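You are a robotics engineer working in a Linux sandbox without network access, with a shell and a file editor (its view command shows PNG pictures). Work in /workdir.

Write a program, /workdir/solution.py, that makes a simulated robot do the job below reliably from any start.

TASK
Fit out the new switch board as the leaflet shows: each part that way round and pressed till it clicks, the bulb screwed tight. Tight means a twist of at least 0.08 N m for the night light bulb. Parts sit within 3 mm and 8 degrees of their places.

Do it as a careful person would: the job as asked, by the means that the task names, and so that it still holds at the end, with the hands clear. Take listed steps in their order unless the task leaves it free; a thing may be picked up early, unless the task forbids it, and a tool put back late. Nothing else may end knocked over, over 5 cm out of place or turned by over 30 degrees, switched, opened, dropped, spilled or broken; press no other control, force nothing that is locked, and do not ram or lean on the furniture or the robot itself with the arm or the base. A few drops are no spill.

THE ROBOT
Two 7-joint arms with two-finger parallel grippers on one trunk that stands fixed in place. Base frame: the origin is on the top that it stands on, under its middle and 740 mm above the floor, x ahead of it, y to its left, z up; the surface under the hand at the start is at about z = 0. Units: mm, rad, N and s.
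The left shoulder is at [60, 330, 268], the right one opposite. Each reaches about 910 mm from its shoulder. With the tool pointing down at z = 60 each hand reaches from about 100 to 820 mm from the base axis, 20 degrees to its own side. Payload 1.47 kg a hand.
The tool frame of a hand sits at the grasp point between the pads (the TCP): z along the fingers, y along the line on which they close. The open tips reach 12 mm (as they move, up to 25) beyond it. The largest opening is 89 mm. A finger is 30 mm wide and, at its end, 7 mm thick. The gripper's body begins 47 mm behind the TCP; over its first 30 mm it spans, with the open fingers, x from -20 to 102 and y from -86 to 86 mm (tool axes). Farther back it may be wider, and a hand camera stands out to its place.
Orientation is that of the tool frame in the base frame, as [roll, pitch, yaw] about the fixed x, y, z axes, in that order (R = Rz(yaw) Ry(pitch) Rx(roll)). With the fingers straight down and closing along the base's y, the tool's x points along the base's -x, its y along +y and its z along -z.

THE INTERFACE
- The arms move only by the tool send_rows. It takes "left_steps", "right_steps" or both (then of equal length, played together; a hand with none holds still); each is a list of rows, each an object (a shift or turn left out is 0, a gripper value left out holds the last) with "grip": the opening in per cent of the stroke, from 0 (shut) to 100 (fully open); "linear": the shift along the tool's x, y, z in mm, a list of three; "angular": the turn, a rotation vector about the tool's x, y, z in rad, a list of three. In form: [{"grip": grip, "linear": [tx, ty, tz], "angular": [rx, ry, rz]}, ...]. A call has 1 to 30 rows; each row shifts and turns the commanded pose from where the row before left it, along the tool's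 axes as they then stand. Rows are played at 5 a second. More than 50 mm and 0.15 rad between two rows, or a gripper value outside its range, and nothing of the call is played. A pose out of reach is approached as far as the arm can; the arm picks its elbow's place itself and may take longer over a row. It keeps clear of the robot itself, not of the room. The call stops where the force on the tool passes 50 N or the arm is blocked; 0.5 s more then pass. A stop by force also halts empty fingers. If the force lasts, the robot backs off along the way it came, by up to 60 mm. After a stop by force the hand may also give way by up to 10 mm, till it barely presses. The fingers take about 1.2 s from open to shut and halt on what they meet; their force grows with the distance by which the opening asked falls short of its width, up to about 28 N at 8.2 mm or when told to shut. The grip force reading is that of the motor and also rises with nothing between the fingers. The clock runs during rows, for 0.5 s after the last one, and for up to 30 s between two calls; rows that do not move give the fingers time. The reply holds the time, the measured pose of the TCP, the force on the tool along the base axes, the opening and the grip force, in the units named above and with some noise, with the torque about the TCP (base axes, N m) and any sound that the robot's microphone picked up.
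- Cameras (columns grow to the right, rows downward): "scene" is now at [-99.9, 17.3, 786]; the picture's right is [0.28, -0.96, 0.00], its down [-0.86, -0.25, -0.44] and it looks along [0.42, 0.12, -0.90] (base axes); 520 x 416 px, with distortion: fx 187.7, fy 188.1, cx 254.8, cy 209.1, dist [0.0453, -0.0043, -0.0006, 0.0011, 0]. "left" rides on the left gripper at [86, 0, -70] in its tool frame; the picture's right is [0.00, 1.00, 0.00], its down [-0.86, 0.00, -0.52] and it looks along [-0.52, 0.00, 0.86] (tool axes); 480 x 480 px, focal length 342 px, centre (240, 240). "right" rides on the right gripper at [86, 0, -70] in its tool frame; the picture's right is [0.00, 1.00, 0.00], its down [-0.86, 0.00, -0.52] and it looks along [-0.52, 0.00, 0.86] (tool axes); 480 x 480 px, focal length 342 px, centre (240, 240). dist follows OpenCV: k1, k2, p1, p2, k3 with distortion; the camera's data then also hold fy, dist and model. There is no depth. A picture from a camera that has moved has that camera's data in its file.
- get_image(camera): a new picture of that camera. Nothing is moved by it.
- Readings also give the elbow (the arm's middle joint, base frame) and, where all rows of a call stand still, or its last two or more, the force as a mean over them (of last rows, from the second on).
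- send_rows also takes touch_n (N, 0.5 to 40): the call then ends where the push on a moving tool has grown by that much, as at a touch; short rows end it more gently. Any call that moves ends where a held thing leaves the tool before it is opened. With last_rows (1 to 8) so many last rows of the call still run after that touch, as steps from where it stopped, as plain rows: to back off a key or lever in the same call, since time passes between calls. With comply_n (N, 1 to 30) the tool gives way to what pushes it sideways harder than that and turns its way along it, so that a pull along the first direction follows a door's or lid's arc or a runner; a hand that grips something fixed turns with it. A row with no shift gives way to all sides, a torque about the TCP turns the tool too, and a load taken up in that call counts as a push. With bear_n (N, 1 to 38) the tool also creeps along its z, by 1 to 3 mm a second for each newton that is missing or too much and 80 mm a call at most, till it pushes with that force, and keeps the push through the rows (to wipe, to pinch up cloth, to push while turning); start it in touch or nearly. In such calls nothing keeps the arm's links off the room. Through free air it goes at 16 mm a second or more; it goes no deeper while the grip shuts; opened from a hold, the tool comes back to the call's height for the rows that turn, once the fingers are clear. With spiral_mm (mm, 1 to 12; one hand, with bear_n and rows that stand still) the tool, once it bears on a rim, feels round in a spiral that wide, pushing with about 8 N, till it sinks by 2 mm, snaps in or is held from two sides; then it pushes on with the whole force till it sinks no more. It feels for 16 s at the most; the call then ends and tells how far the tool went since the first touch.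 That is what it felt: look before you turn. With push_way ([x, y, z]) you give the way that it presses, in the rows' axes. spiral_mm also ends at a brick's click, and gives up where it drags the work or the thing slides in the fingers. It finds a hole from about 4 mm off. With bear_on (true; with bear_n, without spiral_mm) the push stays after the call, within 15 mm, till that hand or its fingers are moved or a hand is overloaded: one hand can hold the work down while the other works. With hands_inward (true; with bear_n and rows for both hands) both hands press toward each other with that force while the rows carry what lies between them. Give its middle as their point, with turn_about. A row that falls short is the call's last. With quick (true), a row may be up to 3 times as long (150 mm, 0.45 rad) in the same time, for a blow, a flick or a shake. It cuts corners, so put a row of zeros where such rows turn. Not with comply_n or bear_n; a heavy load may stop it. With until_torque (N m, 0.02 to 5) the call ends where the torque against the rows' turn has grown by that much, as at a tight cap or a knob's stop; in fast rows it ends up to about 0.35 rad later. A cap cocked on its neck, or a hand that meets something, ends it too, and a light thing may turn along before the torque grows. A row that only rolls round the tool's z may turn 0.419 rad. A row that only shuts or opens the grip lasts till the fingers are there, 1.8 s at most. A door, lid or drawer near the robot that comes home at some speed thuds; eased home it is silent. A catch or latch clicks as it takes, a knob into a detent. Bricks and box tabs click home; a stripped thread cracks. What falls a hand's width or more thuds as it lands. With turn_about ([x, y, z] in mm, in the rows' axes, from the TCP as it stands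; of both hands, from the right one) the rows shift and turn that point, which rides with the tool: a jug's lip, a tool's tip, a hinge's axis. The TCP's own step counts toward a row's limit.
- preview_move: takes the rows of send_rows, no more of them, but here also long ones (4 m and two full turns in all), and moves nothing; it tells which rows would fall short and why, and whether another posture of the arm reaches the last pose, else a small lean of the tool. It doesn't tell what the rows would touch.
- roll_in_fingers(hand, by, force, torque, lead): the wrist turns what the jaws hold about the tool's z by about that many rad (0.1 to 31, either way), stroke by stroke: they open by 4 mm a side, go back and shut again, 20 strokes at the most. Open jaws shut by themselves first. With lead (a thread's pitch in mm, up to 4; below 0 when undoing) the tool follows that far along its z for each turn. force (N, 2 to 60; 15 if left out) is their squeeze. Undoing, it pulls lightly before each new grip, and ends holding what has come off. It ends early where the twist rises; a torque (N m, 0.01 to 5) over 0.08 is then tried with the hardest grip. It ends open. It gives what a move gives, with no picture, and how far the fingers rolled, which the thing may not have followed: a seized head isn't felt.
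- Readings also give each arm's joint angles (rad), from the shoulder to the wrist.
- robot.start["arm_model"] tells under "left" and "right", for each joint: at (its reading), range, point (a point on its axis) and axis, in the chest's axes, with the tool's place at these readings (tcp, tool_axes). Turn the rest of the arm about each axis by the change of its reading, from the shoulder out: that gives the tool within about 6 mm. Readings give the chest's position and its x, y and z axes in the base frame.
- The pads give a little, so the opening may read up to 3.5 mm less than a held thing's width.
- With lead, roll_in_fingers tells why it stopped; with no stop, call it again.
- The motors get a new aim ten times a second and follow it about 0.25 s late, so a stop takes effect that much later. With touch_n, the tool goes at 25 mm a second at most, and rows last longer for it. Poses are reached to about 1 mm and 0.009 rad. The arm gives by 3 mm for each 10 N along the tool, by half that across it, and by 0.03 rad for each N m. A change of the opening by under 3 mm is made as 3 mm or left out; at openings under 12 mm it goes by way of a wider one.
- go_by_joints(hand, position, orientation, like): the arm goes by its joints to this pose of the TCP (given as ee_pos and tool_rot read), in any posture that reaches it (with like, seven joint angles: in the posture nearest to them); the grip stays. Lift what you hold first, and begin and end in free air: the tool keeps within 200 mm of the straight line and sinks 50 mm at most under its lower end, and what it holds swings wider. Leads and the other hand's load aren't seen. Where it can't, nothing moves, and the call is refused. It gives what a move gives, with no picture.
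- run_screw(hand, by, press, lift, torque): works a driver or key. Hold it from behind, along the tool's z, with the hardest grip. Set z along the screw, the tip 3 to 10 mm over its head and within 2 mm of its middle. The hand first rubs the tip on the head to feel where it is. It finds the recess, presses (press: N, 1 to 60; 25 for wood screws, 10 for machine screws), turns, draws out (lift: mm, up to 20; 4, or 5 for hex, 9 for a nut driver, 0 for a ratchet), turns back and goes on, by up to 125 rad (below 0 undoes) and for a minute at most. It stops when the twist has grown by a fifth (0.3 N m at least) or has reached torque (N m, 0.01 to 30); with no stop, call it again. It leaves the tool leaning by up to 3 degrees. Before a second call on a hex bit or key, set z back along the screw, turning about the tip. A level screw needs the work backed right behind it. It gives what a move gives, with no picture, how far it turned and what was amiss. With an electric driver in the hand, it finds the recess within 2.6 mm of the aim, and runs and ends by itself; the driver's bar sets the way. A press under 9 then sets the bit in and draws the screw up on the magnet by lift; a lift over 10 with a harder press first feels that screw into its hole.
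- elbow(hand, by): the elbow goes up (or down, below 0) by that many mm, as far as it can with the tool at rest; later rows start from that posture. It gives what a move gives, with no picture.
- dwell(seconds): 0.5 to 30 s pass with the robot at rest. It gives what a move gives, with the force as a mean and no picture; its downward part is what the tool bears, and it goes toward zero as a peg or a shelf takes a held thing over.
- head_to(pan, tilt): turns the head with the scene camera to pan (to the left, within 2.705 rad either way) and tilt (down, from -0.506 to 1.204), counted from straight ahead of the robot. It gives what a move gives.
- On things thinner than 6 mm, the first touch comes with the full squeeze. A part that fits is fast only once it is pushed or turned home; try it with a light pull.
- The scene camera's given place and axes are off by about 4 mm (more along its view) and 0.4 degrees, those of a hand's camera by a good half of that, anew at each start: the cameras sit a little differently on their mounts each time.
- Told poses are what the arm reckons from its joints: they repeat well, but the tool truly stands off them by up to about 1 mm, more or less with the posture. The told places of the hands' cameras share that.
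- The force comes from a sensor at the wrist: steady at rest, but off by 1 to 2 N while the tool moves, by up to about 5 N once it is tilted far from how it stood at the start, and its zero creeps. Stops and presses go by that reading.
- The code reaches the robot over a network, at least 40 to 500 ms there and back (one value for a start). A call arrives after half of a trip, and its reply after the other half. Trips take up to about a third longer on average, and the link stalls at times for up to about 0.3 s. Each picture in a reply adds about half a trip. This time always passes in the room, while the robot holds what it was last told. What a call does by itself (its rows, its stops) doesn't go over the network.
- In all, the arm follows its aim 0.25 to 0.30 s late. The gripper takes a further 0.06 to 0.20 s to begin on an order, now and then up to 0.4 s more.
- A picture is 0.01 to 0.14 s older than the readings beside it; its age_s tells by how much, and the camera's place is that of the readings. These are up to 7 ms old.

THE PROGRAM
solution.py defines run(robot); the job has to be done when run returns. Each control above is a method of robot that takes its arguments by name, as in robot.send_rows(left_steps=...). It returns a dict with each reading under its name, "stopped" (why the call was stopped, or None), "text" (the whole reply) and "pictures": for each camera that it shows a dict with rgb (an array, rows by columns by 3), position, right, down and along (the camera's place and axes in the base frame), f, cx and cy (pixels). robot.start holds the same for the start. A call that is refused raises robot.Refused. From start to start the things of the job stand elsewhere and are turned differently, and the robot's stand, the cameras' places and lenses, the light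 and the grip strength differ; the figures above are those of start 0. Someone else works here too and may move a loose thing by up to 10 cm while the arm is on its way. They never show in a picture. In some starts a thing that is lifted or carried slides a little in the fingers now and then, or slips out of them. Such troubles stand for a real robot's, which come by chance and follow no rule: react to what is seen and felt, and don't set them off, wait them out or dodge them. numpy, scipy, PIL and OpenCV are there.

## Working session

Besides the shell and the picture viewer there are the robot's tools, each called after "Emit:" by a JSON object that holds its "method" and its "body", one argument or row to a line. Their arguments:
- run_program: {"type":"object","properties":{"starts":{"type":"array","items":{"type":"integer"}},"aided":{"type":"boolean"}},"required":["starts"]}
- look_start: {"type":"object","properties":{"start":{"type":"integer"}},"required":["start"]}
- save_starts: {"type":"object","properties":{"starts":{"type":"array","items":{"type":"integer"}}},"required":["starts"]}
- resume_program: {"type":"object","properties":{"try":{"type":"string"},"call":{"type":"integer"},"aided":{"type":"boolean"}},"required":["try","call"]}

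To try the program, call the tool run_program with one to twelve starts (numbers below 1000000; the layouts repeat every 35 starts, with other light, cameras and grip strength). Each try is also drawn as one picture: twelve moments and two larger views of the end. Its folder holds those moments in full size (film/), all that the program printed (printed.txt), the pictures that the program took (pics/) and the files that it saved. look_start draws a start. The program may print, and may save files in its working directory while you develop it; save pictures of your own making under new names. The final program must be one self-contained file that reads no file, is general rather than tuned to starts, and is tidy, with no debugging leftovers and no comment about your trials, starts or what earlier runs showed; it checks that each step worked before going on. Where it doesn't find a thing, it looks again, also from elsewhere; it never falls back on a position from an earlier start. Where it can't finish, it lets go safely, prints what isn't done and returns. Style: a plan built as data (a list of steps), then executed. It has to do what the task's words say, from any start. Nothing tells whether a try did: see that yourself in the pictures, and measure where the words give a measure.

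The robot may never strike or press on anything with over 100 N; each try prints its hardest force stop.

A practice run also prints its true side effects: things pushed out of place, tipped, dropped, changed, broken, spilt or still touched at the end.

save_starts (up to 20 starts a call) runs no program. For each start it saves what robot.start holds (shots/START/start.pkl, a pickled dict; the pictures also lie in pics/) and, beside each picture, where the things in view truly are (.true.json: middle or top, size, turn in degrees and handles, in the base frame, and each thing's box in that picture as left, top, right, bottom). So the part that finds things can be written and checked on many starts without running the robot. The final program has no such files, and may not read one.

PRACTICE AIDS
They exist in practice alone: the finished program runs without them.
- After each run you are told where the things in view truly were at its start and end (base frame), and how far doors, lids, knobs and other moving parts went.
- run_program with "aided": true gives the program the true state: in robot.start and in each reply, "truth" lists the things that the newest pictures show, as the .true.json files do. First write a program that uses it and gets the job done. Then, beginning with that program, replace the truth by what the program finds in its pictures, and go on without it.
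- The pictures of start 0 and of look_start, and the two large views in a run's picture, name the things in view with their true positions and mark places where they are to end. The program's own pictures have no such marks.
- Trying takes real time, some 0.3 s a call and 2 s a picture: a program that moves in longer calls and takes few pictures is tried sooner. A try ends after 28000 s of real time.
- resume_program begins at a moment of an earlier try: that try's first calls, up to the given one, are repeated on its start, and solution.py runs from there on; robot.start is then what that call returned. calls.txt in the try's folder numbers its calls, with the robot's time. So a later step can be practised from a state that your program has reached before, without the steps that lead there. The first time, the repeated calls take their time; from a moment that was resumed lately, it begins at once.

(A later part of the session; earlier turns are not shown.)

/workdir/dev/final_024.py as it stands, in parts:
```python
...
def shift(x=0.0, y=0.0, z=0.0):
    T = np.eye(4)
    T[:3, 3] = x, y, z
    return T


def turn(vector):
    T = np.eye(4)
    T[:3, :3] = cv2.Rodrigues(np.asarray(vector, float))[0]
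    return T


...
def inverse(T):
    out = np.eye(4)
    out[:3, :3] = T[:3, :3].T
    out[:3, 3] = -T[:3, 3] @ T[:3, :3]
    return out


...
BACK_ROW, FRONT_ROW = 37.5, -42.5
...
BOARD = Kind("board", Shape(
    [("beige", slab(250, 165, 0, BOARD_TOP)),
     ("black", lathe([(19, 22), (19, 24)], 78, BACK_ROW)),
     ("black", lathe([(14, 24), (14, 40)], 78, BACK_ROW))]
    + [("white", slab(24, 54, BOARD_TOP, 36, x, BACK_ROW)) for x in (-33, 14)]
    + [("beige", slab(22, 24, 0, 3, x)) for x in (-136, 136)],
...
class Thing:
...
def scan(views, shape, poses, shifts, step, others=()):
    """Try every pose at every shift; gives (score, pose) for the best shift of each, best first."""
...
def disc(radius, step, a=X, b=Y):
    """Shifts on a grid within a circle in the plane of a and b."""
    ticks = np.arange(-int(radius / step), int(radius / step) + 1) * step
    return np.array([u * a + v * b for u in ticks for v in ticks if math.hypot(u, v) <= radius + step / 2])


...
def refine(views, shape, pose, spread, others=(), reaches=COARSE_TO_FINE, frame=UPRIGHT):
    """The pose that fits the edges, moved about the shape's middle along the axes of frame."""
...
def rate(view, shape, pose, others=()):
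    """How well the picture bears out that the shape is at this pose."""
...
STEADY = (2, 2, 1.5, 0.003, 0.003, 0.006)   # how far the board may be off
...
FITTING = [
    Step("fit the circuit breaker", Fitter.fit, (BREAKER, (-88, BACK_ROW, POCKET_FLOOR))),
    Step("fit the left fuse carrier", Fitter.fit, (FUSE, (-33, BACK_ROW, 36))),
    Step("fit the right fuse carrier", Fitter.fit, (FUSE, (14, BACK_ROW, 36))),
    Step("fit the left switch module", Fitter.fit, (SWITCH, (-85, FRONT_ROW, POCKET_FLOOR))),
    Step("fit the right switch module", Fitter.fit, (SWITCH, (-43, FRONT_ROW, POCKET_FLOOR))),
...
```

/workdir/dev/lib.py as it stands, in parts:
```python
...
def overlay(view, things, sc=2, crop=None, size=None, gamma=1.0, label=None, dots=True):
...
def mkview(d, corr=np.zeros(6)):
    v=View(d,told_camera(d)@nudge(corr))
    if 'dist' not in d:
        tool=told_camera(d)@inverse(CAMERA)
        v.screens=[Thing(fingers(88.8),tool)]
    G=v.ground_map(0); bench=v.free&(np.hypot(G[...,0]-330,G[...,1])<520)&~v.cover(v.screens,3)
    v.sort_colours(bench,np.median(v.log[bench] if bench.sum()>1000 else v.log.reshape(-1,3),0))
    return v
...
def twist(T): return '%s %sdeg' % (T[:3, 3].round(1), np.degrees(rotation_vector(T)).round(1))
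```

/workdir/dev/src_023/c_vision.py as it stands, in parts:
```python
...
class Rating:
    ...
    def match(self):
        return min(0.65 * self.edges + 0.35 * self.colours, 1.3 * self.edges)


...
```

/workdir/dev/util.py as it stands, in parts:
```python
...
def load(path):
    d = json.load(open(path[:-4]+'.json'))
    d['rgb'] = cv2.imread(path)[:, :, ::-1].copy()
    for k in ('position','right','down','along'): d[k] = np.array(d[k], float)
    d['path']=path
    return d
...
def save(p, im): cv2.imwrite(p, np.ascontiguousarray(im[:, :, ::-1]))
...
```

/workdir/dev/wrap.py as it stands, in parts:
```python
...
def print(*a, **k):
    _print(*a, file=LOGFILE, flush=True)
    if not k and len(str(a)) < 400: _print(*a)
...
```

View /workdir/v/a.png

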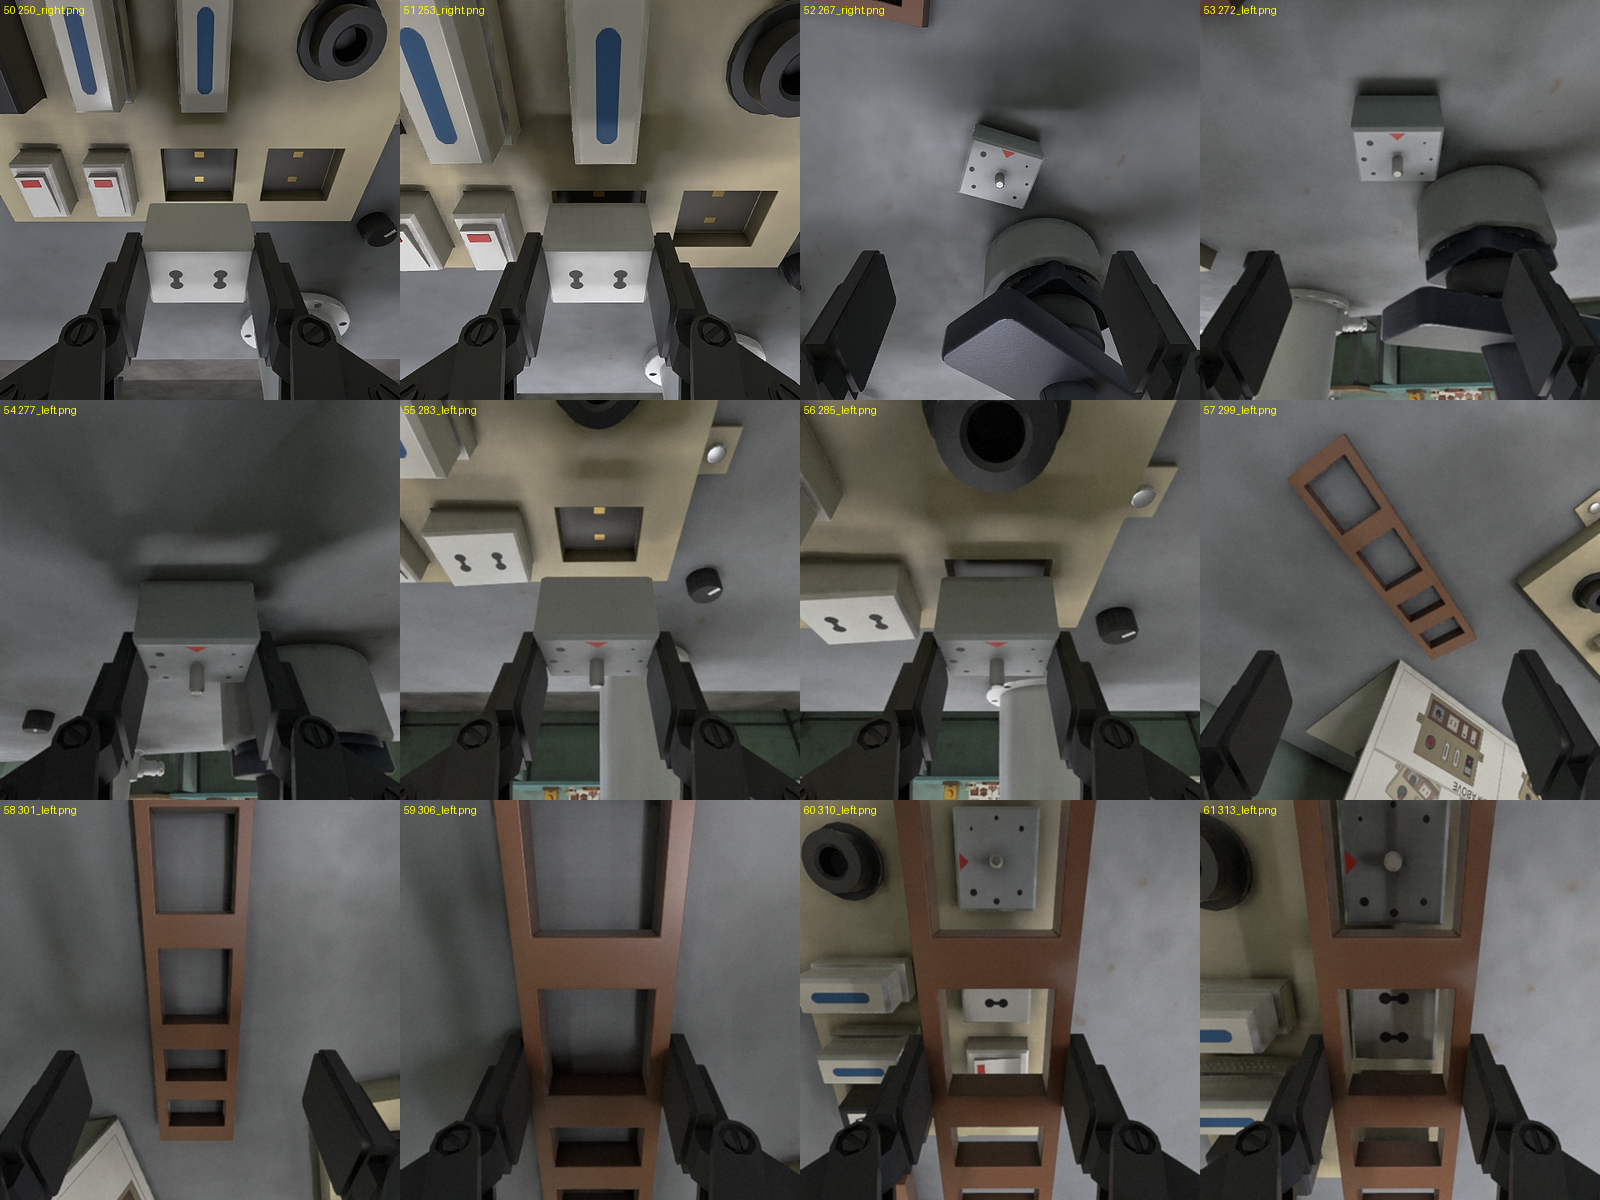

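```bash
cd /workdir && n=$(grep -n get_image runs/025_start2131/calls.txt | sed -n 49p | cut -d: -f1); sed -n "$n,$((n+12))p" runs/025_start2131/calls.txt; head -3 runs/025_start2131/calls.txt
cat > solution.py <<'EOF'
import numpy as np
from scipy.spatial.transform import Rotation
def run(robot):
    def show(r):
        p = robot.get_image(camera='right')
        print(r['right_ee_pos'], r['right_force'], r['right_width'], r.get('heard'), [t for t in p['truth'] if 'socket' in t['name']])
    r = robot.start; show(r)
    for force in (24, 30):
        R = Rotation.from_euler('xyz', r['right_tool_rot']).as_matrix()
        r = robot.send_rows(right_steps=[{}] * 6, bear_n=force, comply_n=3, push_way=(-R[2]).tolist()); show(r)
    r = robot.send_rows(right_steps=[{'grip': 67}]); show(r)
EOF
```

```text
210 422.6 s get_image
211 424.2 s send_rows
212 426.3 s send_rows
213 428.3 s send_rows
214 430.4 s send_rows
215 432.4 s send_rows
216 434.4 s send_rows
217 436.3 s send_rows
218 437.8 s send_rows
219 439.0 s go_by_joints
220 442.1 s go_by_joints
221 443.5 s go_by_joints
222 445.1 s send_rows
1 0.2 s get_image
2 0.8 s get_image
3 1.3 s get_image
```

Emit:
{"method": "resume_program", "body": {
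  "try": "025_start2131",
  "call": 216,
  "aided": true
}}

```text
start 2131: the program ran to its end; ended at 442 s after 7 calls; force stops 0; side effects: none; picture: runs/027_start2131/film.png
truly, at the start (base frame, mm): small circuit breaker middle [423.0, 407.0, 17.0], turned 78.0 degrees; fuse carrier middle [459.0, 519.0, 10.0], turned -25.0 degrees; fuse carrier middle [378.0, 127.0, 16.0], turned -64.0 degrees; switch module middle [522.0, 236.0, 12.0], turned -58.0 degrees; switch module middle [613.0, 254.0, 12.0], turned -171.0 degrees; socket module middle [112.0, 52.0, 15.0], turned -71.0 degrees; fan speed module middle [98.0, -45.0, 21.0], turned -152.0 degrees; face frame middle [293.0, -35.0, 8.0], turned -147.0 degrees; fan speed knob middle [150.0, 189.0, 9.0], turned -175.0 degrees; night light bulb middle [659.0, 516.0, 12.0], turned -98.0 degrees; parts block middle [587.0, 361.0, 12.0], turned -135.0 degrees; switch board leaflet middle [626.0, 51.0, 133.0], turned -134.0 degrees
truly, at the end (base frame, mm): small circuit breaker middle [426.0, 264.0, 34.0], turned -135.0 degrees; fuse carrier middle [355.0, 191.0, 41.0], turned -135.0 degrees; fuse carrier middle [388.0, 224.0, 41.0], turned -135.0 degrees; switch module middle [338.0, 288.0, 27.0], turned -135.0 degrees; switch module middle [367.0, 318.0, 31.0], turned -135.0 degrees; socket module middle [299.0, 250.0, 25.0], turned -135.0 degrees; fan speed module middle [98.0, -45.0, 21.0], turned -152.0 degrees; face frame middle [293.0, -35.0, 8.0], turned -147.0 degrees; fan speed knob middle [150.0, 189.0, 9.0], turned -175.0 degrees; night light bulb middle [659.0, 516.0, 12.0], turned -98.0 degrees; parts block middle [587.0, 361.0, 12.0], turned -135.0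 degrees; switch board leaflet middle [626.0, 51.0, 133.0], turned -134.0 degrees
[305.2, 243.5, 54.5] [-1.9, -4.3, 30.3] 46.1 snap [{'name': 'socket module', 'centre': [299.0, 250.0, 25.0], 'size': [46.0, 40.0, 30.0], 'yaw': -135.0, 'tilt': 1, 'foot_top_z': [10.0, 40.0]}]
[305.2, 243.4, 54.4] [0.3, 1.7, 24.3] 46.1 None [{'name': 'socket module', 'centre': [299.0, 250.0, 25.0], 'size': [46.0, 40.0, 30.0], 'yaw': -135.0, 'tilt': 0, 'foot_top_z': [10.0, 40.0]}]
[305.1, 243.4, 54.3] [-1.2, -2.0, 29.3] 46.1 None [{'name': 'socket module', 'centre': [299.0, 250.0, 25.0], 'size': [46.0, 40.0, 30.0], 'yaw': -135.0, 'tilt': 0, 'foot_top_z': [10.0, 40.0]}]
[305.1, 243.4, 54.3] [-0.1, 0.0, -0.3] 60.1 None [{'name': 'socket module', 'centre': [299.0, 250.0, 25.0], 'size': [46.0, 40.0, 30.0], 'yaw': -135.0, 'tilt': 0, 'foot_top_z': [10.0, 40.0]}]
```

```bash
cd /workdir && cat > solution.py <<'EOF'
def run(robot):
    r = robot.start
    print([(r[s + '_ee_pos'], r[s + '_force'], r[s + '_width']) for s in ('left', 'right')], r.get('heard'))
    seen = {}
    for c in ('scene', 'left'):
        for t in robot.get_image(camera=c)['truth']:
            if 'module' in t['name']: seen[str(t['centre'])] = (t['name'][:6], t['centre'], t['tilt'], t['foot_top_z'])
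    print(list(seen.values()))
EOF
python3 - <<'EOF'
import glob, json
d='/workdir/runs/025_start2131'
ps = sorted(glob.glob(d+'/pics/*.json'), key=lambda s: int(s.split('/')[-1].split('_')[0]))[3:]
k=0; t0=0; out=[]
for l in open(d+'/calls.txt'):
    n,t,_,c=l.split()[:4]; t=float(t)
    s='%s:%s%.1f'%(n,c[0],t-t0); t0=t
    if c=='get_image': s='\n%s:PIC%d(%d,%d,%d)'%(n,k+3,*json.load(open(ps[k]))['position']); k+=1
    if 135<int(n)<305: out.append(s)
print(' '.join(out))
EOF
```

```text
136:s3.0 
137:PIC37(279,228,76) 138:s1.6 139:s2.1 140:s2.0 141:s2.1 142:s2.0 143:s2.0 144:s1.9 145:s1.6 146:g1.1 147:g2.7 148:g2.5 149:s1.6 
150:PIC38(431,147,147) 151:g15.1 152:g2.2 153:g2.4 
154:PIC39(572,167,163) 155:s1.9 156:s1.1 157:s2.9 158:s1.6 
159:PIC40(572,167,103) 160:s1.6 161:s1.2 162:g2.3 
163:PIC41(540,475,163) 164:s4.5 165:s2.0 166:s1.5 167:s1.4 168:g1.1 169:s1.7 
170:PIC42(534,476,179) 171:g3.6 
172:PIC43(591,475,96) 173:s1.9 174:s1.0 175:s2.9 176:s1.7 
177:PIC44(591,477,35) 178:s1.6 179:s1.3 180:g4.6 
181:PIC45(322,271,222) 182:s3.1 
183:PIC46(322,272,180) 184:s1.7 185:s2.0 186:s2.1 187:s2.0 188:s2.1 189:s2.0 190:s1.9 191:s1.5 192:g2.2 193:g1.2 194:s1.6 
195:PIC47(166,108,182) 196:g7.1 197:g2.1 198:g3.0 
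199:PIC48(209,85,165) 200:s2.7 201:s1.1 202:s2.9 203:s2.1 
204:PIC49(208,84,103) 205:s1.7 206:s1.4 207:g2.1 
208:PIC50(371,177,175) 209:s3.1 
210:PIC51(372,177,133) 211:s1.6 212:s2.1 213:s2.0 214:s2.1 215:s2.0 216:s2.0 217:s1.9 218:s1.5 219:g1.2 220:g3.1 221:g1.4 222:s1.6 
223:PIC52(153,-99,188) 224:g7.2 225:g3.2 226:g2.0 227:g1.1 
228:PIC53(150,-142,137) 229:s1.6 230:s1.1 231:s2.9 232:s2.2 
233:PIC54(150,-142,76) 234:s1.7 235:s1.3 236:g3.2 237:g2.5 
238:PIC55(331,124,148) 239:s3.0 
240:PIC56(331,124,105) 241:s1.7 242:s1.0 243:s1.1 244:s1.0 245:s2.1 246:s2.0 247:s2.0 248:s2.1 249:s1.9 250:s1.5 251:g4.0 252:s1.7 
253:PIC57(181,-33,251) 254:g3.0 
255:PIC58(232,-73,169) 256:s1.7 257:s1.0 258:s2.9 259:s2.0 
260:PIC59(233,-73,106) 261:s1.7 262:s1.2 263:g2.7 
264:PIC60(256,207,191) 265:s3.4 
266:PIC61(254,206,156) 267:s2.3 268:s1.1 269:s1.0 270:s1.1 271:s2.0 272:s2.1 273:s2.0 274:s2.0 275:s2.3 276:s1.5 277:g3.6 278:s1.5 
279:PIC62(128,210,190) 280:g7.6 281:g3.2 
282:PIC63(218,120,138) 283:s2.1 284:s1.0 285:s3.0 286:s1.6 
287:PIC64(217,118,76) 288:s1.6 289:s1.3 290:g2.3 291:g1.8 
292:PIC65(349,192,179) 293:s3.1 
294:PIC66(350,191,133) 295:s1.4 296:s2.0 297:s2.0 298:s2.1 
299:PIC67(350,191,118) 300:s2.3 301:s1.5 302:g1.1 303:g1.8 304:s1.9
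```

Emit:
{"method": "resume_program", "body": {
  "try": "025_start2131",
  "call": 145,
  "aided": true
}}

```text
start 2131: the program ran to its end; ended at 294 s after 2 calls; force stops 0; side effects: none; picture: runs/028_start2131/film.png
truly, at the start (base frame, mm): small circuit breaker middle [423.0, 407.0, 17.0], turned 78.0 degrees; fuse carrier middle [459.0, 519.0, 10.0], turned -25.0 degrees; fuse carrier middle [378.0, 127.0, 16.0], turned -64.0 degrees; switch module middle [522.0, 236.0, 12.0], turned -58.0 degrees; switch module middle [613.0, 254.0, 12.0], turned -171.0 degrees; socket module middle [112.0, 52.0, 15.0], turned -71.0 degrees; fan speed module middle [98.0, -45.0, 21.0], turned -152.0 degrees; face frame middle [293.0, -35.0, 8.0], turned -147.0 degrees; fan speed knob middle [150.0, 189.0, 9.0], turned -175.0 degrees; night light bulb middle [659.0, 516.0, 12.0], turned -98.0 degrees; parts block middle [587.0, 361.0, 12.0], turned -135.0 degrees; switch board leaflet middle [626.0, 51.0, 133.0], turned -134.0 degrees
truly, at the end (base frame, mm): small circuit breaker middle [426.0, 264.0, 34.0], turned -135.0 degrees; fuse carrier middle [355.0, 191.0, 41.0], turned -135.0 degrees; fuse carrier middle [388.0, 224.0, 41.0], turned -135.0 degrees; switch module middle [367.0, 318.0, 31.0], turned -135.0 degrees; socket module middle [112.0, 52.0, 15.0], turned -71.0 degrees; fan speed module middle [98.0, -45.0, 21.0], turned -152.0 degrees; face frame middle [293.0, -35.0, 8.0], turned -147.0 degrees; fan speed knob middle [150.0, 189.0, 9.0], turned -175.0 degrees; night light bulb middle [659.0, 516.0, 12.0], turned -98.0 degrees; parts block middle [587.0, 361.0, 12.0], turned -135.0 degrees; switch board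 leaflet middle [626.0, 51.0, 133.0], turned -134.0 degrees
[([190.6, 558.9, 381.2], [-0.1, -0.5, -0.3], 88.8), ([354.8, 300.1, 90.5], [-0.5, 0.2, -0.1], 54.0)] None
[('switch', [522.0, 236.0, 12.0], 90, [0.0, 24.0]), ('switch', [367.0, 318.0, 31.0], 3, [13.0, 49.0]), ('socket', [112.0, 52.0, 15.0], 0, [0.0, 30.0]), ('fan sp', [98.0, -45.0, 21.0], 0, [0.0, 41.0])]
```

Emit:
{"method": "resume_program", "body": {
  "try": "025_start2131",
  "call": 258,
  "aided": true
}}

```text
start 2131: the program ran to its end; ended at 511 s after 2 calls; force stops 0; side effects: none; picture: runs/029_start2131/film.png
truly, at the start (base frame, mm): small circuit breaker middle [423.0, 407.0, 17.0], turned 78.0 degrees; fuse carrier middle [459.0, 519.0, 10.0], turned -25.0 degrees; fuse carrier middle [378.0, 127.0, 16.0], turned -64.0 degrees; switch module middle [522.0, 236.0, 12.0], turned -58.0 degrees; switch module middle [613.0, 254.0, 12.0], turned -171.0 degrees; socket module middle [112.0, 52.0, 15.0], turned -71.0 degrees; fan speed module middle [98.0, -45.0, 21.0], turned -152.0 degrees; face frame middle [293.0, -35.0, 8.0], turned -147.0 degrees; fan speed knob middle [150.0, 189.0, 9.0], turned -175.0 degrees; night light bulb middle [659.0, 516.0, 12.0], turned -98.0 degrees; parts block middle [587.0, 361.0, 12.0], turned -135.0 degrees; switch board leaflet middle [626.0, 51.0, 133.0], turned -134.0 degrees
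truly, at the end (base frame, mm): small circuit breaker middle [426.0, 264.0, 34.0], turned -135.0 degrees; fuse carrier middle [355.0, 191.0, 41.0], turned -135.0 degrees; fuse carrier middle [388.0, 224.0, 41.0], turned -135.0 degrees; switch module middle [338.0, 288.0, 27.0], turned -135.0 degrees; switch module middle [367.0, 318.0, 31.0], turned -135.0 degrees; socket module middle [299.0, 249.0, 26.0], turned -135.0 degrees; fan speed module middle [253.0, 203.0, 31.0], turned -135.0 degrees; face frame middle [293.0, -35.0, 8.0], turned -147.0 degrees; fan speed knob middle [150.0, 189.0, 9.0], turned -175.0 degrees; night light bulb middle [659.0, 516.0, 12.0], turned -98.0 degrees; switch board leaflet middle [626.0, 51.0, 133.0], turned -134.0 degrees
[([295.1, -31.5, 26.6], [-0.4, 0.2, 0.1], 70.0), ([320.3, -290.2, 380.9], [-0.1, 0.1, -0.1], 88.8)] None
[('switch', [338.0, 288.0, 27.0], 1, [10.0, 45.0]), ('switch', [367.0, 318.0, 31.0], 3, [13.0, 49.0]), ('socket', [299.0, 249.0, 26.0], 4, [10.0, 43.0]), ('fan sp', [253.0, 203.0, 31.0], 2, [10.0, 52.0])]
```

```bash
cd /workdir/dev && cat > t43.py <<'EOF'
# true heights of seated parts over time
import glob, pickle, collections, numpy as np, sys, itertools
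NOM = {'circuit breaker': 10, 'fuse carrier': 24, 'switch module': 10, 'socket module': 10, 'fan speed module': 10, 'face frame': 22, 'fan speed knob': 41}
for d in sorted(sum((glob.glob('/workdir/runs/%03d_*' % int(a)) for a in sys.argv[1:]), [])):
    log = pickle.load(open(d + '/log.pkl', 'rb'))
    H = collections.defaultdict(list)
    for e in log:
        for n, p, z, m, seat in e['things']:
            if seat is None or n not in NOM: continue
            for t in e['truth'] or []:
                if n in t['name'] and np.linalg.norm(np.array(t['centre'][:2]) - p[:2, 3]) < 6:
                    H[n[:6] + str(round(seat[0, 3]))].append((e['pic'], int(t['foot_top_z'][0] - NOM[n]), t['tilt']))
    for k, v in H.items():
        if max(x[1] for x in v) > 0:
            print(d[-9:], k, ' '.join('%d:%d/%d' % next(g) for _, g in itertools.groupby(v, lambda x: x[1:])))
EOF
python3 t43.py 23 19 | cut -c1-260
```

```text
9_start19 switch-85 48:3/6 49:0/0
9_start20 fan sp78 60:0/0 71:1/0 72:0/0
9_start21 fan sp78 60:0/0 71:1/0 72:0/0
9_start22 fan sp78 53:0/0 64:1/0 65:0/0
9_start24 fan sp78 50:0/0 62:1/0 63:0/0
9_start25 fan sp78 54:0/0 66:1/0 67:0/0
9_start27 fan sp78 65:0/0 80:1/0 81:0/0
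9_start29 fan sp78 62:0/0 73:1/0 74:0/0
9_start32 fan sp78 55:0/0 66:1/0 67:0/0
9_start34 fan sp78 55:0/0 66:1/0 67:0/0
19_start7 socket12 59:4/0 60:0/0
19_start7 fan sp78 65:0/0 91:1/0 92:0/0
19_start8 fan sp78 59:0/0 75:1/0 76:0/0
start1050 fan sp78 54:0/2 64:0/1 65:1/1 66:0/0
start1051 switch-43 37:1/1
start1051 fan sp78 50:0/0 64:1/0 65:0/0
start1051 face f0 57:1/0 58:0/0
start1052 circui-88 16:1/0 17:0/0
start1052 fan sp78 58:0/0 69:1/0 70:0/0
start1053 fan sp78 52:0/0 64:1/0 65:0/0
start1055 fan sp78 47:0/0 59:1/0 60:0/0
start1057 switch-85 41:1/1
start1058 fan sp78 60:0/1 75:0/0 76:1/0 77:0/0
start1059 switch-43 54:1/1
start1059 fan sp78 66:0/0 77:1/0 78:0/0
start1077 switch-85 49:3/5 50:0/0
start1077 fan sp78 65:0/1 76:1/1 77:0/0
start1080 fan sp78 63:0/0 75:1/0 76:0/0
```

```bash
cd /workdir && cat > solution.py <<'EOF'
import numpy as np
from scipy.spatial.transform import Rotation
def run(robot):
    def show(r):
        p = robot.get_image(camera='right')
        print(r['right_ee_pos'], r['right_tool_rot'], r['right_force'], r['right_wrist_torque'], r['right_width'], r.get('heard'), [(t['centre'], t['tilt'], t['foot_top_z']) for t in p['truth'] if 'switch m' in t['name'] and t['centre'][0] < 400])
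    r = robot.start; show(r); print(r['text'][:200], r['text'][-200:])
    r = robot.send_rows(right_steps=[{'grip': 61}]); show(r)
    R = Rotation.from_euler('xyz', r['right_tool_rot']).as_matrix()
    for k in range(3):
        r = robot.send_rows(right_steps=[{'linear': (15 * R[2]).tolist()}]); show(r)
EOF
```

```text
(no output)
```

Emit:
{"method": "resume_program", "body": {
  "try": "025_start2131",
  "call": 143,
  "aided": true
}}

```text
start 2131: the program ran to its end; ended at 298 s after 9 calls; force stops 0; side effects: none; picture: runs/030_start2131/film.png
truly, at the start (base frame, mm): small circuit breaker middle [423.0, 407.0, 17.0], turned 78.0 degrees; fuse carrier middle [459.0, 519.0, 10.0], turned -25.0 degrees; fuse carrier middle [378.0, 127.0, 16.0], turned -64.0 degrees; switch module middle [522.0, 236.0, 12.0], turned -58.0 degrees; switch module middle [613.0, 254.0, 12.0], turned -171.0 degrees; socket module middle [112.0, 52.0, 15.0], turned -71.0 degrees; fan speed module middle [98.0, -45.0, 21.0], turned -152.0 degrees; face frame middle [293.0, -35.0, 8.0], turned -147.0 degrees; fan speed knob middle [150.0, 189.0, 9.0], turned -175.0 degrees; night light bulb middle [659.0, 516.0, 12.0], turned -98.0 degrees; parts block middle [587.0, 361.0, 12.0], turned -135.0 degrees; switch board leaflet middle [626.0, 51.0, 133.0], turned -134.0 degrees
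truly, at the end (base frame, mm): small circuit breaker middle [426.0, 264.0, 34.0], turned -135.0 degrees; fuse carrier middle [355.0, 191.0, 41.0], turned -135.0 degrees; fuse carrier middle [388.0, 224.0, 41.0], turned -135.0 degrees; switch module middle [522.0, 236.0, 12.0], turned -58.0 degrees; switch module middle [367.0, 318.0, 31.0], turned -135.0 degrees; socket module middle [112.0, 52.0, 15.0], turned -71.0 degrees; fan speed module middle [98.0, -45.0, 21.0], turned -152.0 degrees; face frame middle [293.0, -35.0, 8.0], turned -147.0 degrees; fan speed knob middle [150.0, 189.0, 9.0], turned -175.0 degrees; night light bulb middle [659.0, 516.0, 12.0], turned -98.0 degrees; parts block middle [587.0, 361.0, 12.0], turned -135.0 degrees; switch board leaflet middle [626.0, 51.0, 133.0], turned -134.0 degrees
[355.9, 306.1, 55.0] [3.131, 0.698, -2.361] [-1.2, -1.3, 27.4] [0.32, -0.42, -0.09] 40.0 None [([367.0, 318.0, 31.0], 3, [13.0, 49.0])]
time_s: 289.5
left_ee_pos: [190.5, 558.8, 381.5]
left_tool_rot: [-3.141, 0.0, 1.049]
left_force: [-0.2, 0.0, -0.3]
left_mean force: [-0.17, -0.21, -0.19]
left_wrist_torque: [0.01, -0.04, -0.01]
left_w nts allow a turn about the tool's z of: [6.283, -1.396]
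chest position: [-0.2, -0.0, 268.0]
chest axes: [[1.0, 0.0, 0.0003], [0.0, 1.0, 0.0003], [-0.0003, -0.0003, 1.0]]
head pan, tilt: [0.401, 1.107]
[355.7, 306.0, 55.0] [3.131, 0.7, -2.36] [-0.5, 0.0, 0.3] [-0.04, -0.04, -0.04] 54.0 None [([367.0, 318.0, 31.0], 3, [13.0, 49.0])]
[355.3, 300.8, 49.3] [3.14, 0.665, -2.354] [1.0, 2.0, 5.8] [-0.09, -0.22, 0.04] 54.0 None [([367.0, 318.0, 31.0], 3, [13.0, 49.0])]
[353.9, 299.0, 58.3] [3.14, 0.656, -2.355] [-0.3, 0.4, -0.3] [-0.06, -0.06, -0.06] 54.0 None [([367.0, 318.0, 31.0], 3, [13.0, 49.0])]
[353.1, 300.5, 75.2] [3.138, 0.656, -2.356] [-0.5, 0.1, 0.1] [-0.04, -0.06, -0.04] 54.0 None [([367.0, 318.0, 31.0], 3, [13.0, 49.0])]
```

```bash
cd /workdir && cp dev/final_024.py solution.py && cd dev && cat > t44.py <<'EOF'
from lib import *
from PIL import Image
d='/workdir/runs/025_start2131'
ps = sorted(glob.glob(d+'/pics/*.json'), key=lambda s: int(s.split('/')[-1].split('_')[0]))
B0 = shift(308,258,0) @ turn(Z*np.radians(-135)) @ shift(0,-FRONT_ROW,0)
ims=[]
for k in (45,46,50,51,55,56,60,65,79,80,81):
    p=json.load(open(ps[k])); p['rgb']=np.array(Image.open(ps[k][:-4]+'png').convert('RGB'))
    v=mkview(p)
    parts=[Thing(s.arguments[0], B0@shift(*s.arguments[1]), seat=shift(*s.arguments[1])) for s in FITTING[:4+(k>47)+(k>52)+(k>57)+(k>62)+2*(k>70)]]
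    B=refine([v],BOARD.shape,B0,STEADY,parts)
    for t in parts: t.pose=B@t.seat
    out=[]
    for t in parts[3:7]:
        others=[o for o in parts if o is not t]+[Thing(BOARD,B)]
        lifts = np.vstack([disc(1, 1) + Z * z for z in np.arange(-1, 6)])
        pose = refine([v], t.kind.shape, scan([v], t.kind.shape, [t.pose], lifts, 1, others)[0][1], (0.5,0.5,2,.05,.05,.01), others)
        r=rate(v,t.kind.shape,pose,others)
        if r.shown>.3: out.append('%s %s e%.2f'%(t.kind.name[:4], twist(inverse(t.pose)@pose), r.edges))
    print(k,*out)
    if k in (45,50,55,81): ims.append(overlay(v,parts,4,crop=parts[3+2*(k==55)+(k==81)].middle,size=600,label=k))
Image.fromarray(np.vstack([np.hstack(ims[:2]),np.hstack(ims[2:])])).save('/workdir/v/a.png')
EOF
python3 t44.py | tr -s ' '
```

```text
45 swit [-0.3 -0.9 -1.3] [-1.8 -0.3 0.5]deg e0.71
46 swit [0.3 0. 1.8] [ 0.2 1.8 -0.3]deg e0.81
50 swit [-0.7 -1.5 -0.9] [-0.4 1.9 0.1]deg e0.81 swit [-0.4 -1.3 -0.8] [-0.4 0.9 0.3]deg e0.78
51 swit [ 0.8 -0.1 0.6] [-0.2 1.8 -0.3]deg e0.75 swit [ 0.6 -0.7 -0.3] [ 0.2 -0.2 0.2]deg e0.69
55 sock [ 0.1 -0.4 1.7] [-1. 4. -0.1]deg e0.84
56 sock [ 0.2 -0.3 2.1] [-0.6 4.1 -0.1]deg e0.79
60 swit [-0.2 -0.3 0.6] [-1. 0.7 -0. ]deg e0.28 swit [ 3.5 0.4 -3.4] [-0.6 -4.5 0.3]deg e0.59 sock [0.5 0.4 1.7] [-1.1 1.6 -0.3]deg e0.46 fan [-0.4 -0. 0. ] [-0.3 0.2 -0.4]deg e0.81
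65 sock [0.7 1.2 4.1] [ 1.7 2.7 -0. ]deg e0.74 fan [ 0.7 -0.8 -0.3] [ 0.8 0.8 -0.2]deg e0.95
79 sock [0.1 0.6 2.5] [-0.5 2.4 -0.1]deg e0.90 fan [-0.1 0. 0.2] [-0.2 0.4 -0.1]deg e0.90
80 swit [0.6 0.8 1. ] [0.1 0.4 0.2]deg e0.79 sock [-0.7 -1.6 0.7] [-1.6 2.6 0. ]deg e0.93 fan [-0.3 1.5 1.5] [ 0.1 0.8 -0.3]deg e0.76
81 swit [-0.1 -1.7 1.1] [-2.3 1.4 0. ]deg e0.79 swit [0.4 0. 0.7] [ 0.5 -1. -0.1]deg e0.76 sock [-0.5 -0.6 1.7] [-1.8 2.4 0.2]deg e0.87 fan [ 0.3 -0.4 0.2] [-0.4 -0.4 -0.1]deg e0.83
```

View /workdir/v/a.png

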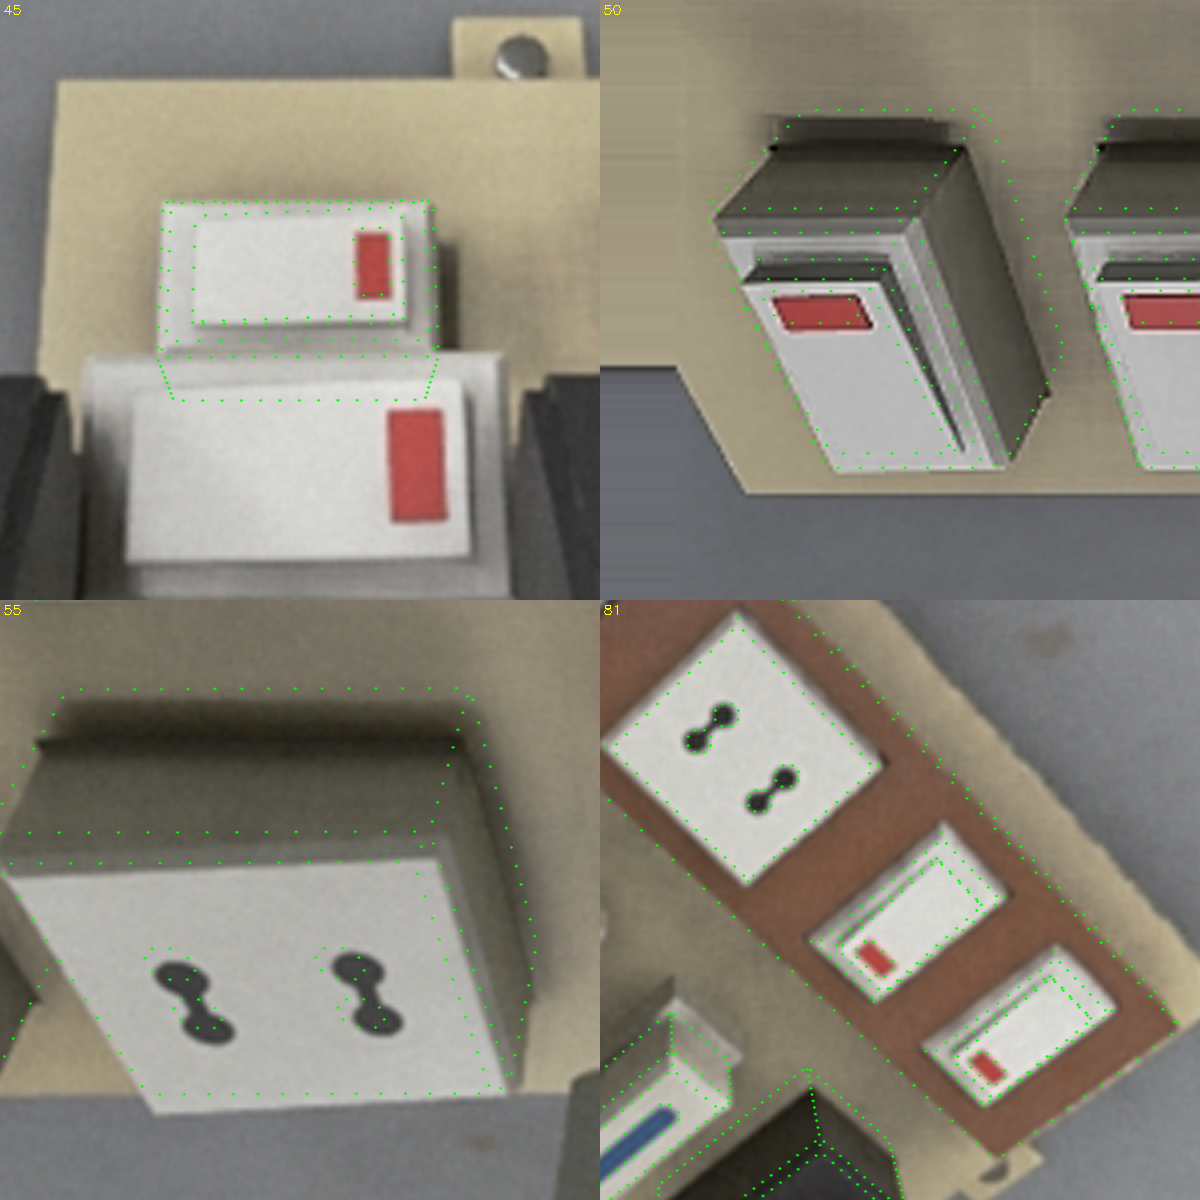

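```bash
cd /workdir/dev && grep -n "^HOVER" ../src/*.py; cat > t45.py <<'EOF'
import glob,re,numpy as np,sys
np.set_printoptions(precision=0,suppress=True)
def pos(l): return np.array(re.search(r"\[\s*([-\d. ]+)\] F",l).group(1).split(),float)
A=[]
for f in sorted(glob.glob('/workdir/runs/%03d_*/log.txt'%int(sys.argv[1]))):
    L=[l for l in open(f) if re.match(r"\s*#\d+ t",l)]
    out=[]
    for i,l in enumerate(L[:-2]):
        if 'bear_n' in l and 'bear_n' not in L[i+1]:
            j=i+1+("'grip'" in L[i+1])
            n=0
            while 'bear_n' in L[i-n]: n+=1
            d=pos(L[j])-pos(L[j-1]); A.append(d)
            out.append('%d%s:%d,%d,%d'%(n,'g' if j==i+2 else 'p',*d))
    print(f[-12:-8],*out)
A=np.array(A); print(np.percentile(np.hypot(A[:,0],A[:,1]),[50,90,100]),np.percentile(A[:,2],[0,10,50,90,100]))
EOF
python3 t45.py 23
```

```text
../src/g_grips.py:4:HOVER = 62.0                    # how high the hand stops over its aim
1050 5g:-3,2,49 4g:-1,2,52 4g:-2,3,52 4g:-2,1,54 4g:0,2,55 4g:-4,0,53 5g:-3,-5,44 5g:-2,-5,42 4g:0,-2,52 2p:-2,-4,46 2g:0,0,62
1051 4g:-3,1,51 4g:-1,0,53 4g:0,1,56 4g:-1,1,55 4g:0,2,58 4g:-4,2,53 5g:0,4,53 5g:-6,1,49 3p:-6,2,46 3g:-1,-2,51 2p:-2,-4,46 2g:0,0,62
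1052 5g:-2,2,50 3p:-6,3,44 2p:0,0,61 4g:-1,0,53 4g:0,2,54 4g:-2,2,54 4g:-1,2,54 5g:-1,-6,40 5g:-2,-6,42 5g:-3,-6,40 3g:-1,-3,52 3p:-3,-6,39 2g:0,0,62
1053 4g:-1,2,54 4g:-2,0,53 4g:0,2,53 5g:-3,2,51 5g:-3,4,52 4g:-3,1,54 4g:-3,1,53 4g:-4,1,53 3g:-1,2,55 3p:-4,3,48 2g:0,0,61
1054 5g:-3,-4,37 4g:-3,0,51 4g:-2,2,53 4g:-3,0,50 4g:-5,1,51 4g:-4,1,53 4g:-1,2,53 4g:-3,3,54 3g:-1,-1,53 2g:0,0,60
1055 4g:-2,2,54 4g:-1,0,55 4g:0,2,54 4g:0,1,56 4g:0,0,56 4g:-3,2,54 4g:-1,-4,48 5g:-2,-6,41 3g:-1,-3,51 2p:-1,-5,48 2g:0,0,62
1056 4g:-3,1,53 4g:0,1,55 4g:-2,2,52 5g:-2,1,50 4g:-1,2,54 4g:-1,-5,45 4g:-1,-5,46 4g:-4,3,53 3g:-2,1,55 2g:0,0,61
1057 4g:-1,3,54 4g:-1,3,54 4g:0,3,54 4g:1,1,58 5g:1,2,54 5g:-1,1,53 4g:-1,-4,50 4g:-1,-5,49 3g:-1,2,56 2g:0,0,62
1058 3g:0,1,56 4g:0,-4,51 4g:0,1,55 5g:-2,3,52 5g:-2,0,53 4g:-3,2,54 5g:-3,4,53 5g:-4,1,51 3g:-1,1,56 3p:-2,5,49 2g:0,0,62
1059 5g:-1,0,54 4g:-2,-1,55 4g:0,1,56 4g:-1,0,55 4g:0,1,58 5g:-2,0,53 4g:-2,-4,47 4g:-2,1,54 3g:-1,-3,52 3p:-2,-7,40 2g:0,0,62
1077 5g:-3,3,50 4g:-3,0,52 4g:-1,3,53 5g:-2,2,51 3p:-6,1,46 4g:-1,1,54 5g:-5,2,49 5g:-2,2,52 4g:-4,0,52 3g:-2,1,55 3p:-5,3,47 2g:0,0,60
1080 4g:-1,0,53 4g:-3,-1,52 4g:-2,0,54 5g:-1,0,56 5g:-1,1,56 4g:-4,0,52 4g:-4,0,51 4g:-3,0,52 3g:-2,0,55 1p:-2,0,55 2g:0,0,61
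[3. 6. 8.] [38. 47. 54. 59. 63.]
```

```bash
cd /workdir && cat > dev/exp6.py <<'EOF'
import numpy as np
from scipy.spatial.transform import Rotation
EASE = 0
def run(robot):
    def show(r):
        p = robot.get_image(camera='right')
        print(r['right_ee_pos'], r['right_tool_rot'], r['right_force'], r['right_width'], r.get('heard'), [(t['centre'], t['tilt'], t['foot_top_z']) for t in p['truth'] if 'socket' in t['name']])
    r = robot.start; show(r)
    R = Rotation.from_euler('xyz', r['right_tool_rot']).as_matrix()
    for _ in range(EASE):
        r = robot.send_rows(right_steps=[{}] * 6, bear_n=2, comply_n=1.5, push_way=(-R[2]).tolist()); show(r)
    r = robot.send_rows(right_steps=[{'grip': 67.6}]); show(r)
    R = Rotation.from_euler('xyz', r['right_tool_rot']).as_matrix()
    r = robot.send_rows(right_steps=[{'linear': (62 / 3 * R[2]).tolist()}] * 3); show(r)
EOF
cp dev/exp6.py solution.py
```

```text
(no output)
```

Emit:
{"method": "resume_program", "body": {
  "try": "025_start2131",
  "call": 216,
  "aided": true
}}

```text
start 2131: the program ran to its end; ended at 439 s after 5 calls; force stops 0; side effects: none; picture: runs/031_start2131/film.png
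truly, at the start (base frame, mm): small circuit breaker middle [423.0, 407.0, 17.0], turned 78.0 degrees; fuse carrier middle [459.0, 519.0, 10.0], turned -25.0 degrees; fuse carrier middle [378.0, 127.0, 16.0], turned -64.0 degrees; switch module middle [522.0, 236.0, 12.0], turned -58.0 degrees; switch module middle [613.0, 254.0, 12.0], turned -171.0 degrees; socket module middle [112.0, 52.0, 15.0], turned -71.0 degrees; fan speed module middle [98.0, -45.0, 21.0], turned -152.0 degrees; face frame middle [293.0, -35.0, 8.0], turned -147.0 degrees; fan speed knob middle [150.0, 189.0, 9.0], turned -175.0 degrees; night light bulb middle [659.0, 516.0, 12.0], turned -98.0 degrees; parts block middle [587.0, 361.0, 12.0], turned -135.0 degrees; switch board leaflet middle [626.0, 51.0, 133.0], turned -134.0 degrees
truly, at the end (base frame, mm): small circuit breaker middle [426.0, 264.0, 34.0], turned -135.0 degrees; fuse carrier middle [355.0, 191.0, 41.0], turned -135.0 degrees; fuse carrier middle [388.0, 224.0, 41.0], turned -135.0 degrees; switch module middle [338.0, 288.0, 27.0], turned -135.0 degrees; switch module middle [367.0, 318.0, 31.0], turned -135.0 degrees; socket module middle [299.0, 249.0, 25.0], turned -135.0 degrees; fan speed module middle [98.0, -45.0, 21.0], turned -152.0 degrees; face frame middle [293.0, -35.0, 8.0], turned -147.0 degrees; fan speed knob middle [150.0, 189.0, 9.0], turned -175.0 degrees; night light bulb middle [659.0, 516.0, 12.0], turned -98.0 degrees; parts block middle [587.0, 361.0, 12.0], turned -135.0 degrees; switch board leaflet middle [626.0, 51.0, 133.0], turned -134.0 degrees
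[305.2, 243.5, 54.5] [-3.123, 0.143, -0.784] [-1.9, -4.3, 30.3] 46.1 snap [([299.0, 250.0, 25.0], 1, [10.0, 40.0])]
[305.2, 243.4, 54.5] [-3.123, 0.141, -0.784] [0.0, 0.0, 0.0] 60.1 None [([299.0, 250.0, 25.0], 0, [10.0, 40.0])]
[302.8, 236.4, 93.5] [3.138, 0.133, -0.787] [0.0, -0.3, -0.1] 60.1 None [([299.0, 249.0, 25.0], 1, [10.0, 41.0])]
```

```bash
cd /workdir && sed 's/^EASE = 0/EASE = 1/' dev/exp6.py > solution.py
```

```text
(no output)
```

Emit:
{"method": "resume_program", "body": {
  "try": "025_start2131",
  "call": 216,
  "aided": true
}}

```text
start 2131: the program ran to its end; ended at 441 s after 7 calls; force stops 0; side effects: none; picture: runs/032_start2131/film.png
truly, at the start (base frame, mm): small circuit breaker middle [423.0, 407.0, 17.0], turned 78.0 degrees; fuse carrier middle [459.0, 519.0, 10.0], turned -25.0 degrees; fuse carrier middle [378.0, 127.0, 16.0], turned -64.0 degrees; switch module middle [522.0, 236.0, 12.0], turned -58.0 degrees; switch module middle [613.0, 254.0, 12.0], turned -171.0 degrees; socket module middle [112.0, 52.0, 15.0], turned -71.0 degrees; fan speed module middle [98.0, -45.0, 21.0], turned -152.0 degrees; face frame middle [293.0, -35.0, 8.0], turned -147.0 degrees; fan speed knob middle [150.0, 189.0, 9.0], turned -175.0 degrees; night light bulb middle [659.0, 516.0, 12.0], turned -98.0 degrees; parts block middle [587.0, 361.0, 12.0], turned -135.0 degrees; switch board leaflet middle [626.0, 51.0, 133.0], turned -134.0 degrees
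truly, at the end (base frame, mm): small circuit breaker middle [426.0, 264.0, 34.0], turned -135.0 degrees; fuse carrier middle [355.0, 191.0, 41.0], turned -135.0 degrees; fuse carrier middle [388.0, 224.0, 41.0], turned -135.0 degrees; switch module middle [338.0, 288.0, 27.0], turned -135.0 degrees; switch module middle [367.0, 318.0, 31.0], turned -135.0 degrees; socket module middle [299.0, 249.0, 25.0], turned -135.0 degrees; fan speed module middle [98.0, -45.0, 21.0], turned -152.0 degrees; face frame middle [293.0, -35.0, 8.0], turned -147.0 degrees; fan speed knob middle [150.0, 189.0, 9.0], turned -175.0 degrees; night light bulb middle [659.0, 516.0, 12.0], turned -98.0 degrees; parts block middle [587.0, 361.0, 12.0], turned -135.0 degrees; switch board leaflet middle [626.0, 51.0, 133.0], turned -134.0 degrees
[305.2, 243.5, 54.5] [-3.123, 0.143, -0.784] [-1.9, -4.3, 30.3] 46.1 snap [([299.0, 250.0, 25.0], 1, [10.0, 40.0])]
[305.0, 243.3, 54.6] [-3.117, 0.141, -0.784] [1.5, 3.3, 4.0] 46.1 None [([299.0, 249.0, 25.0], 1, [10.0, 41.0])]
[305.0, 243.2, 54.6] [-3.115, 0.141, -0.783] [0.2, -0.1, 0.1] 60.1 None [([299.0, 249.0, 25.0], 1, [10.0, 41.0])]
[303.9, 240.6, 113.2] [-3.115, 0.141, -0.785] [0.0, -0.3, -0.5] 60.1 None [([299.0, 249.0, 25.0], 1, [10.0, 41.0])]
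```

```bash
cd /workdir && cat > dev/exp6.py <<'EOF'
import numpy as np
from scipy.spatial.transform import Rotation
def run(robot):
    S = {'r': robot.start}
    def show(r, tag):
        S['r'] = r
        p = robot.get_image(camera='right')
        print(tag, r['right_ee_pos'], r['right_force'], r.get('heard'), [(t['centre'], t['tilt'], t['foot_top_z']) for t in p['truth'] if 'socket' in t['name']])
    def R(): return Rotation.from_euler('xyz', S['r']['right_tool_rot']).as_matrix()
    def bear(f): show(robot.send_rows(right_steps=[{}] * 6, bear_n=f, comply_n=3, push_way=(-R()[2]).tolist()), 'bear %d' % f)
    def grip(g): show(robot.send_rows(right_steps=[{'grip': g}]), 'grip')
    def move(d, **k): show(robot.send_rows(right_steps=[{'linear': (np.array(d) @ R() / 3).tolist()}] * 3, **k), 'move')
    def wait(s): show(robot.dwell(seconds=s), 'wait %d' % s)
    grip(67.6); move((0, 0, 62))
    for s in (5, 10, 30, 30): wait(s)
    grip(0)
    tip = np.array(S['r']['right_ee_pos']) + 24.5 * R()[:, 2]
    move(np.array((299, 249.5, 50)) - tip); move((0, 0, -10), touch_n=6)
    for f in (8, 15, 24, 32, 38, 2): bear(f)
    move((0, 0, 62)); grip(100)
    for s in (10, 30, 30): wait(s)
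EOF
cp dev/exp6.py solution.py
```

```text
(no output)
```

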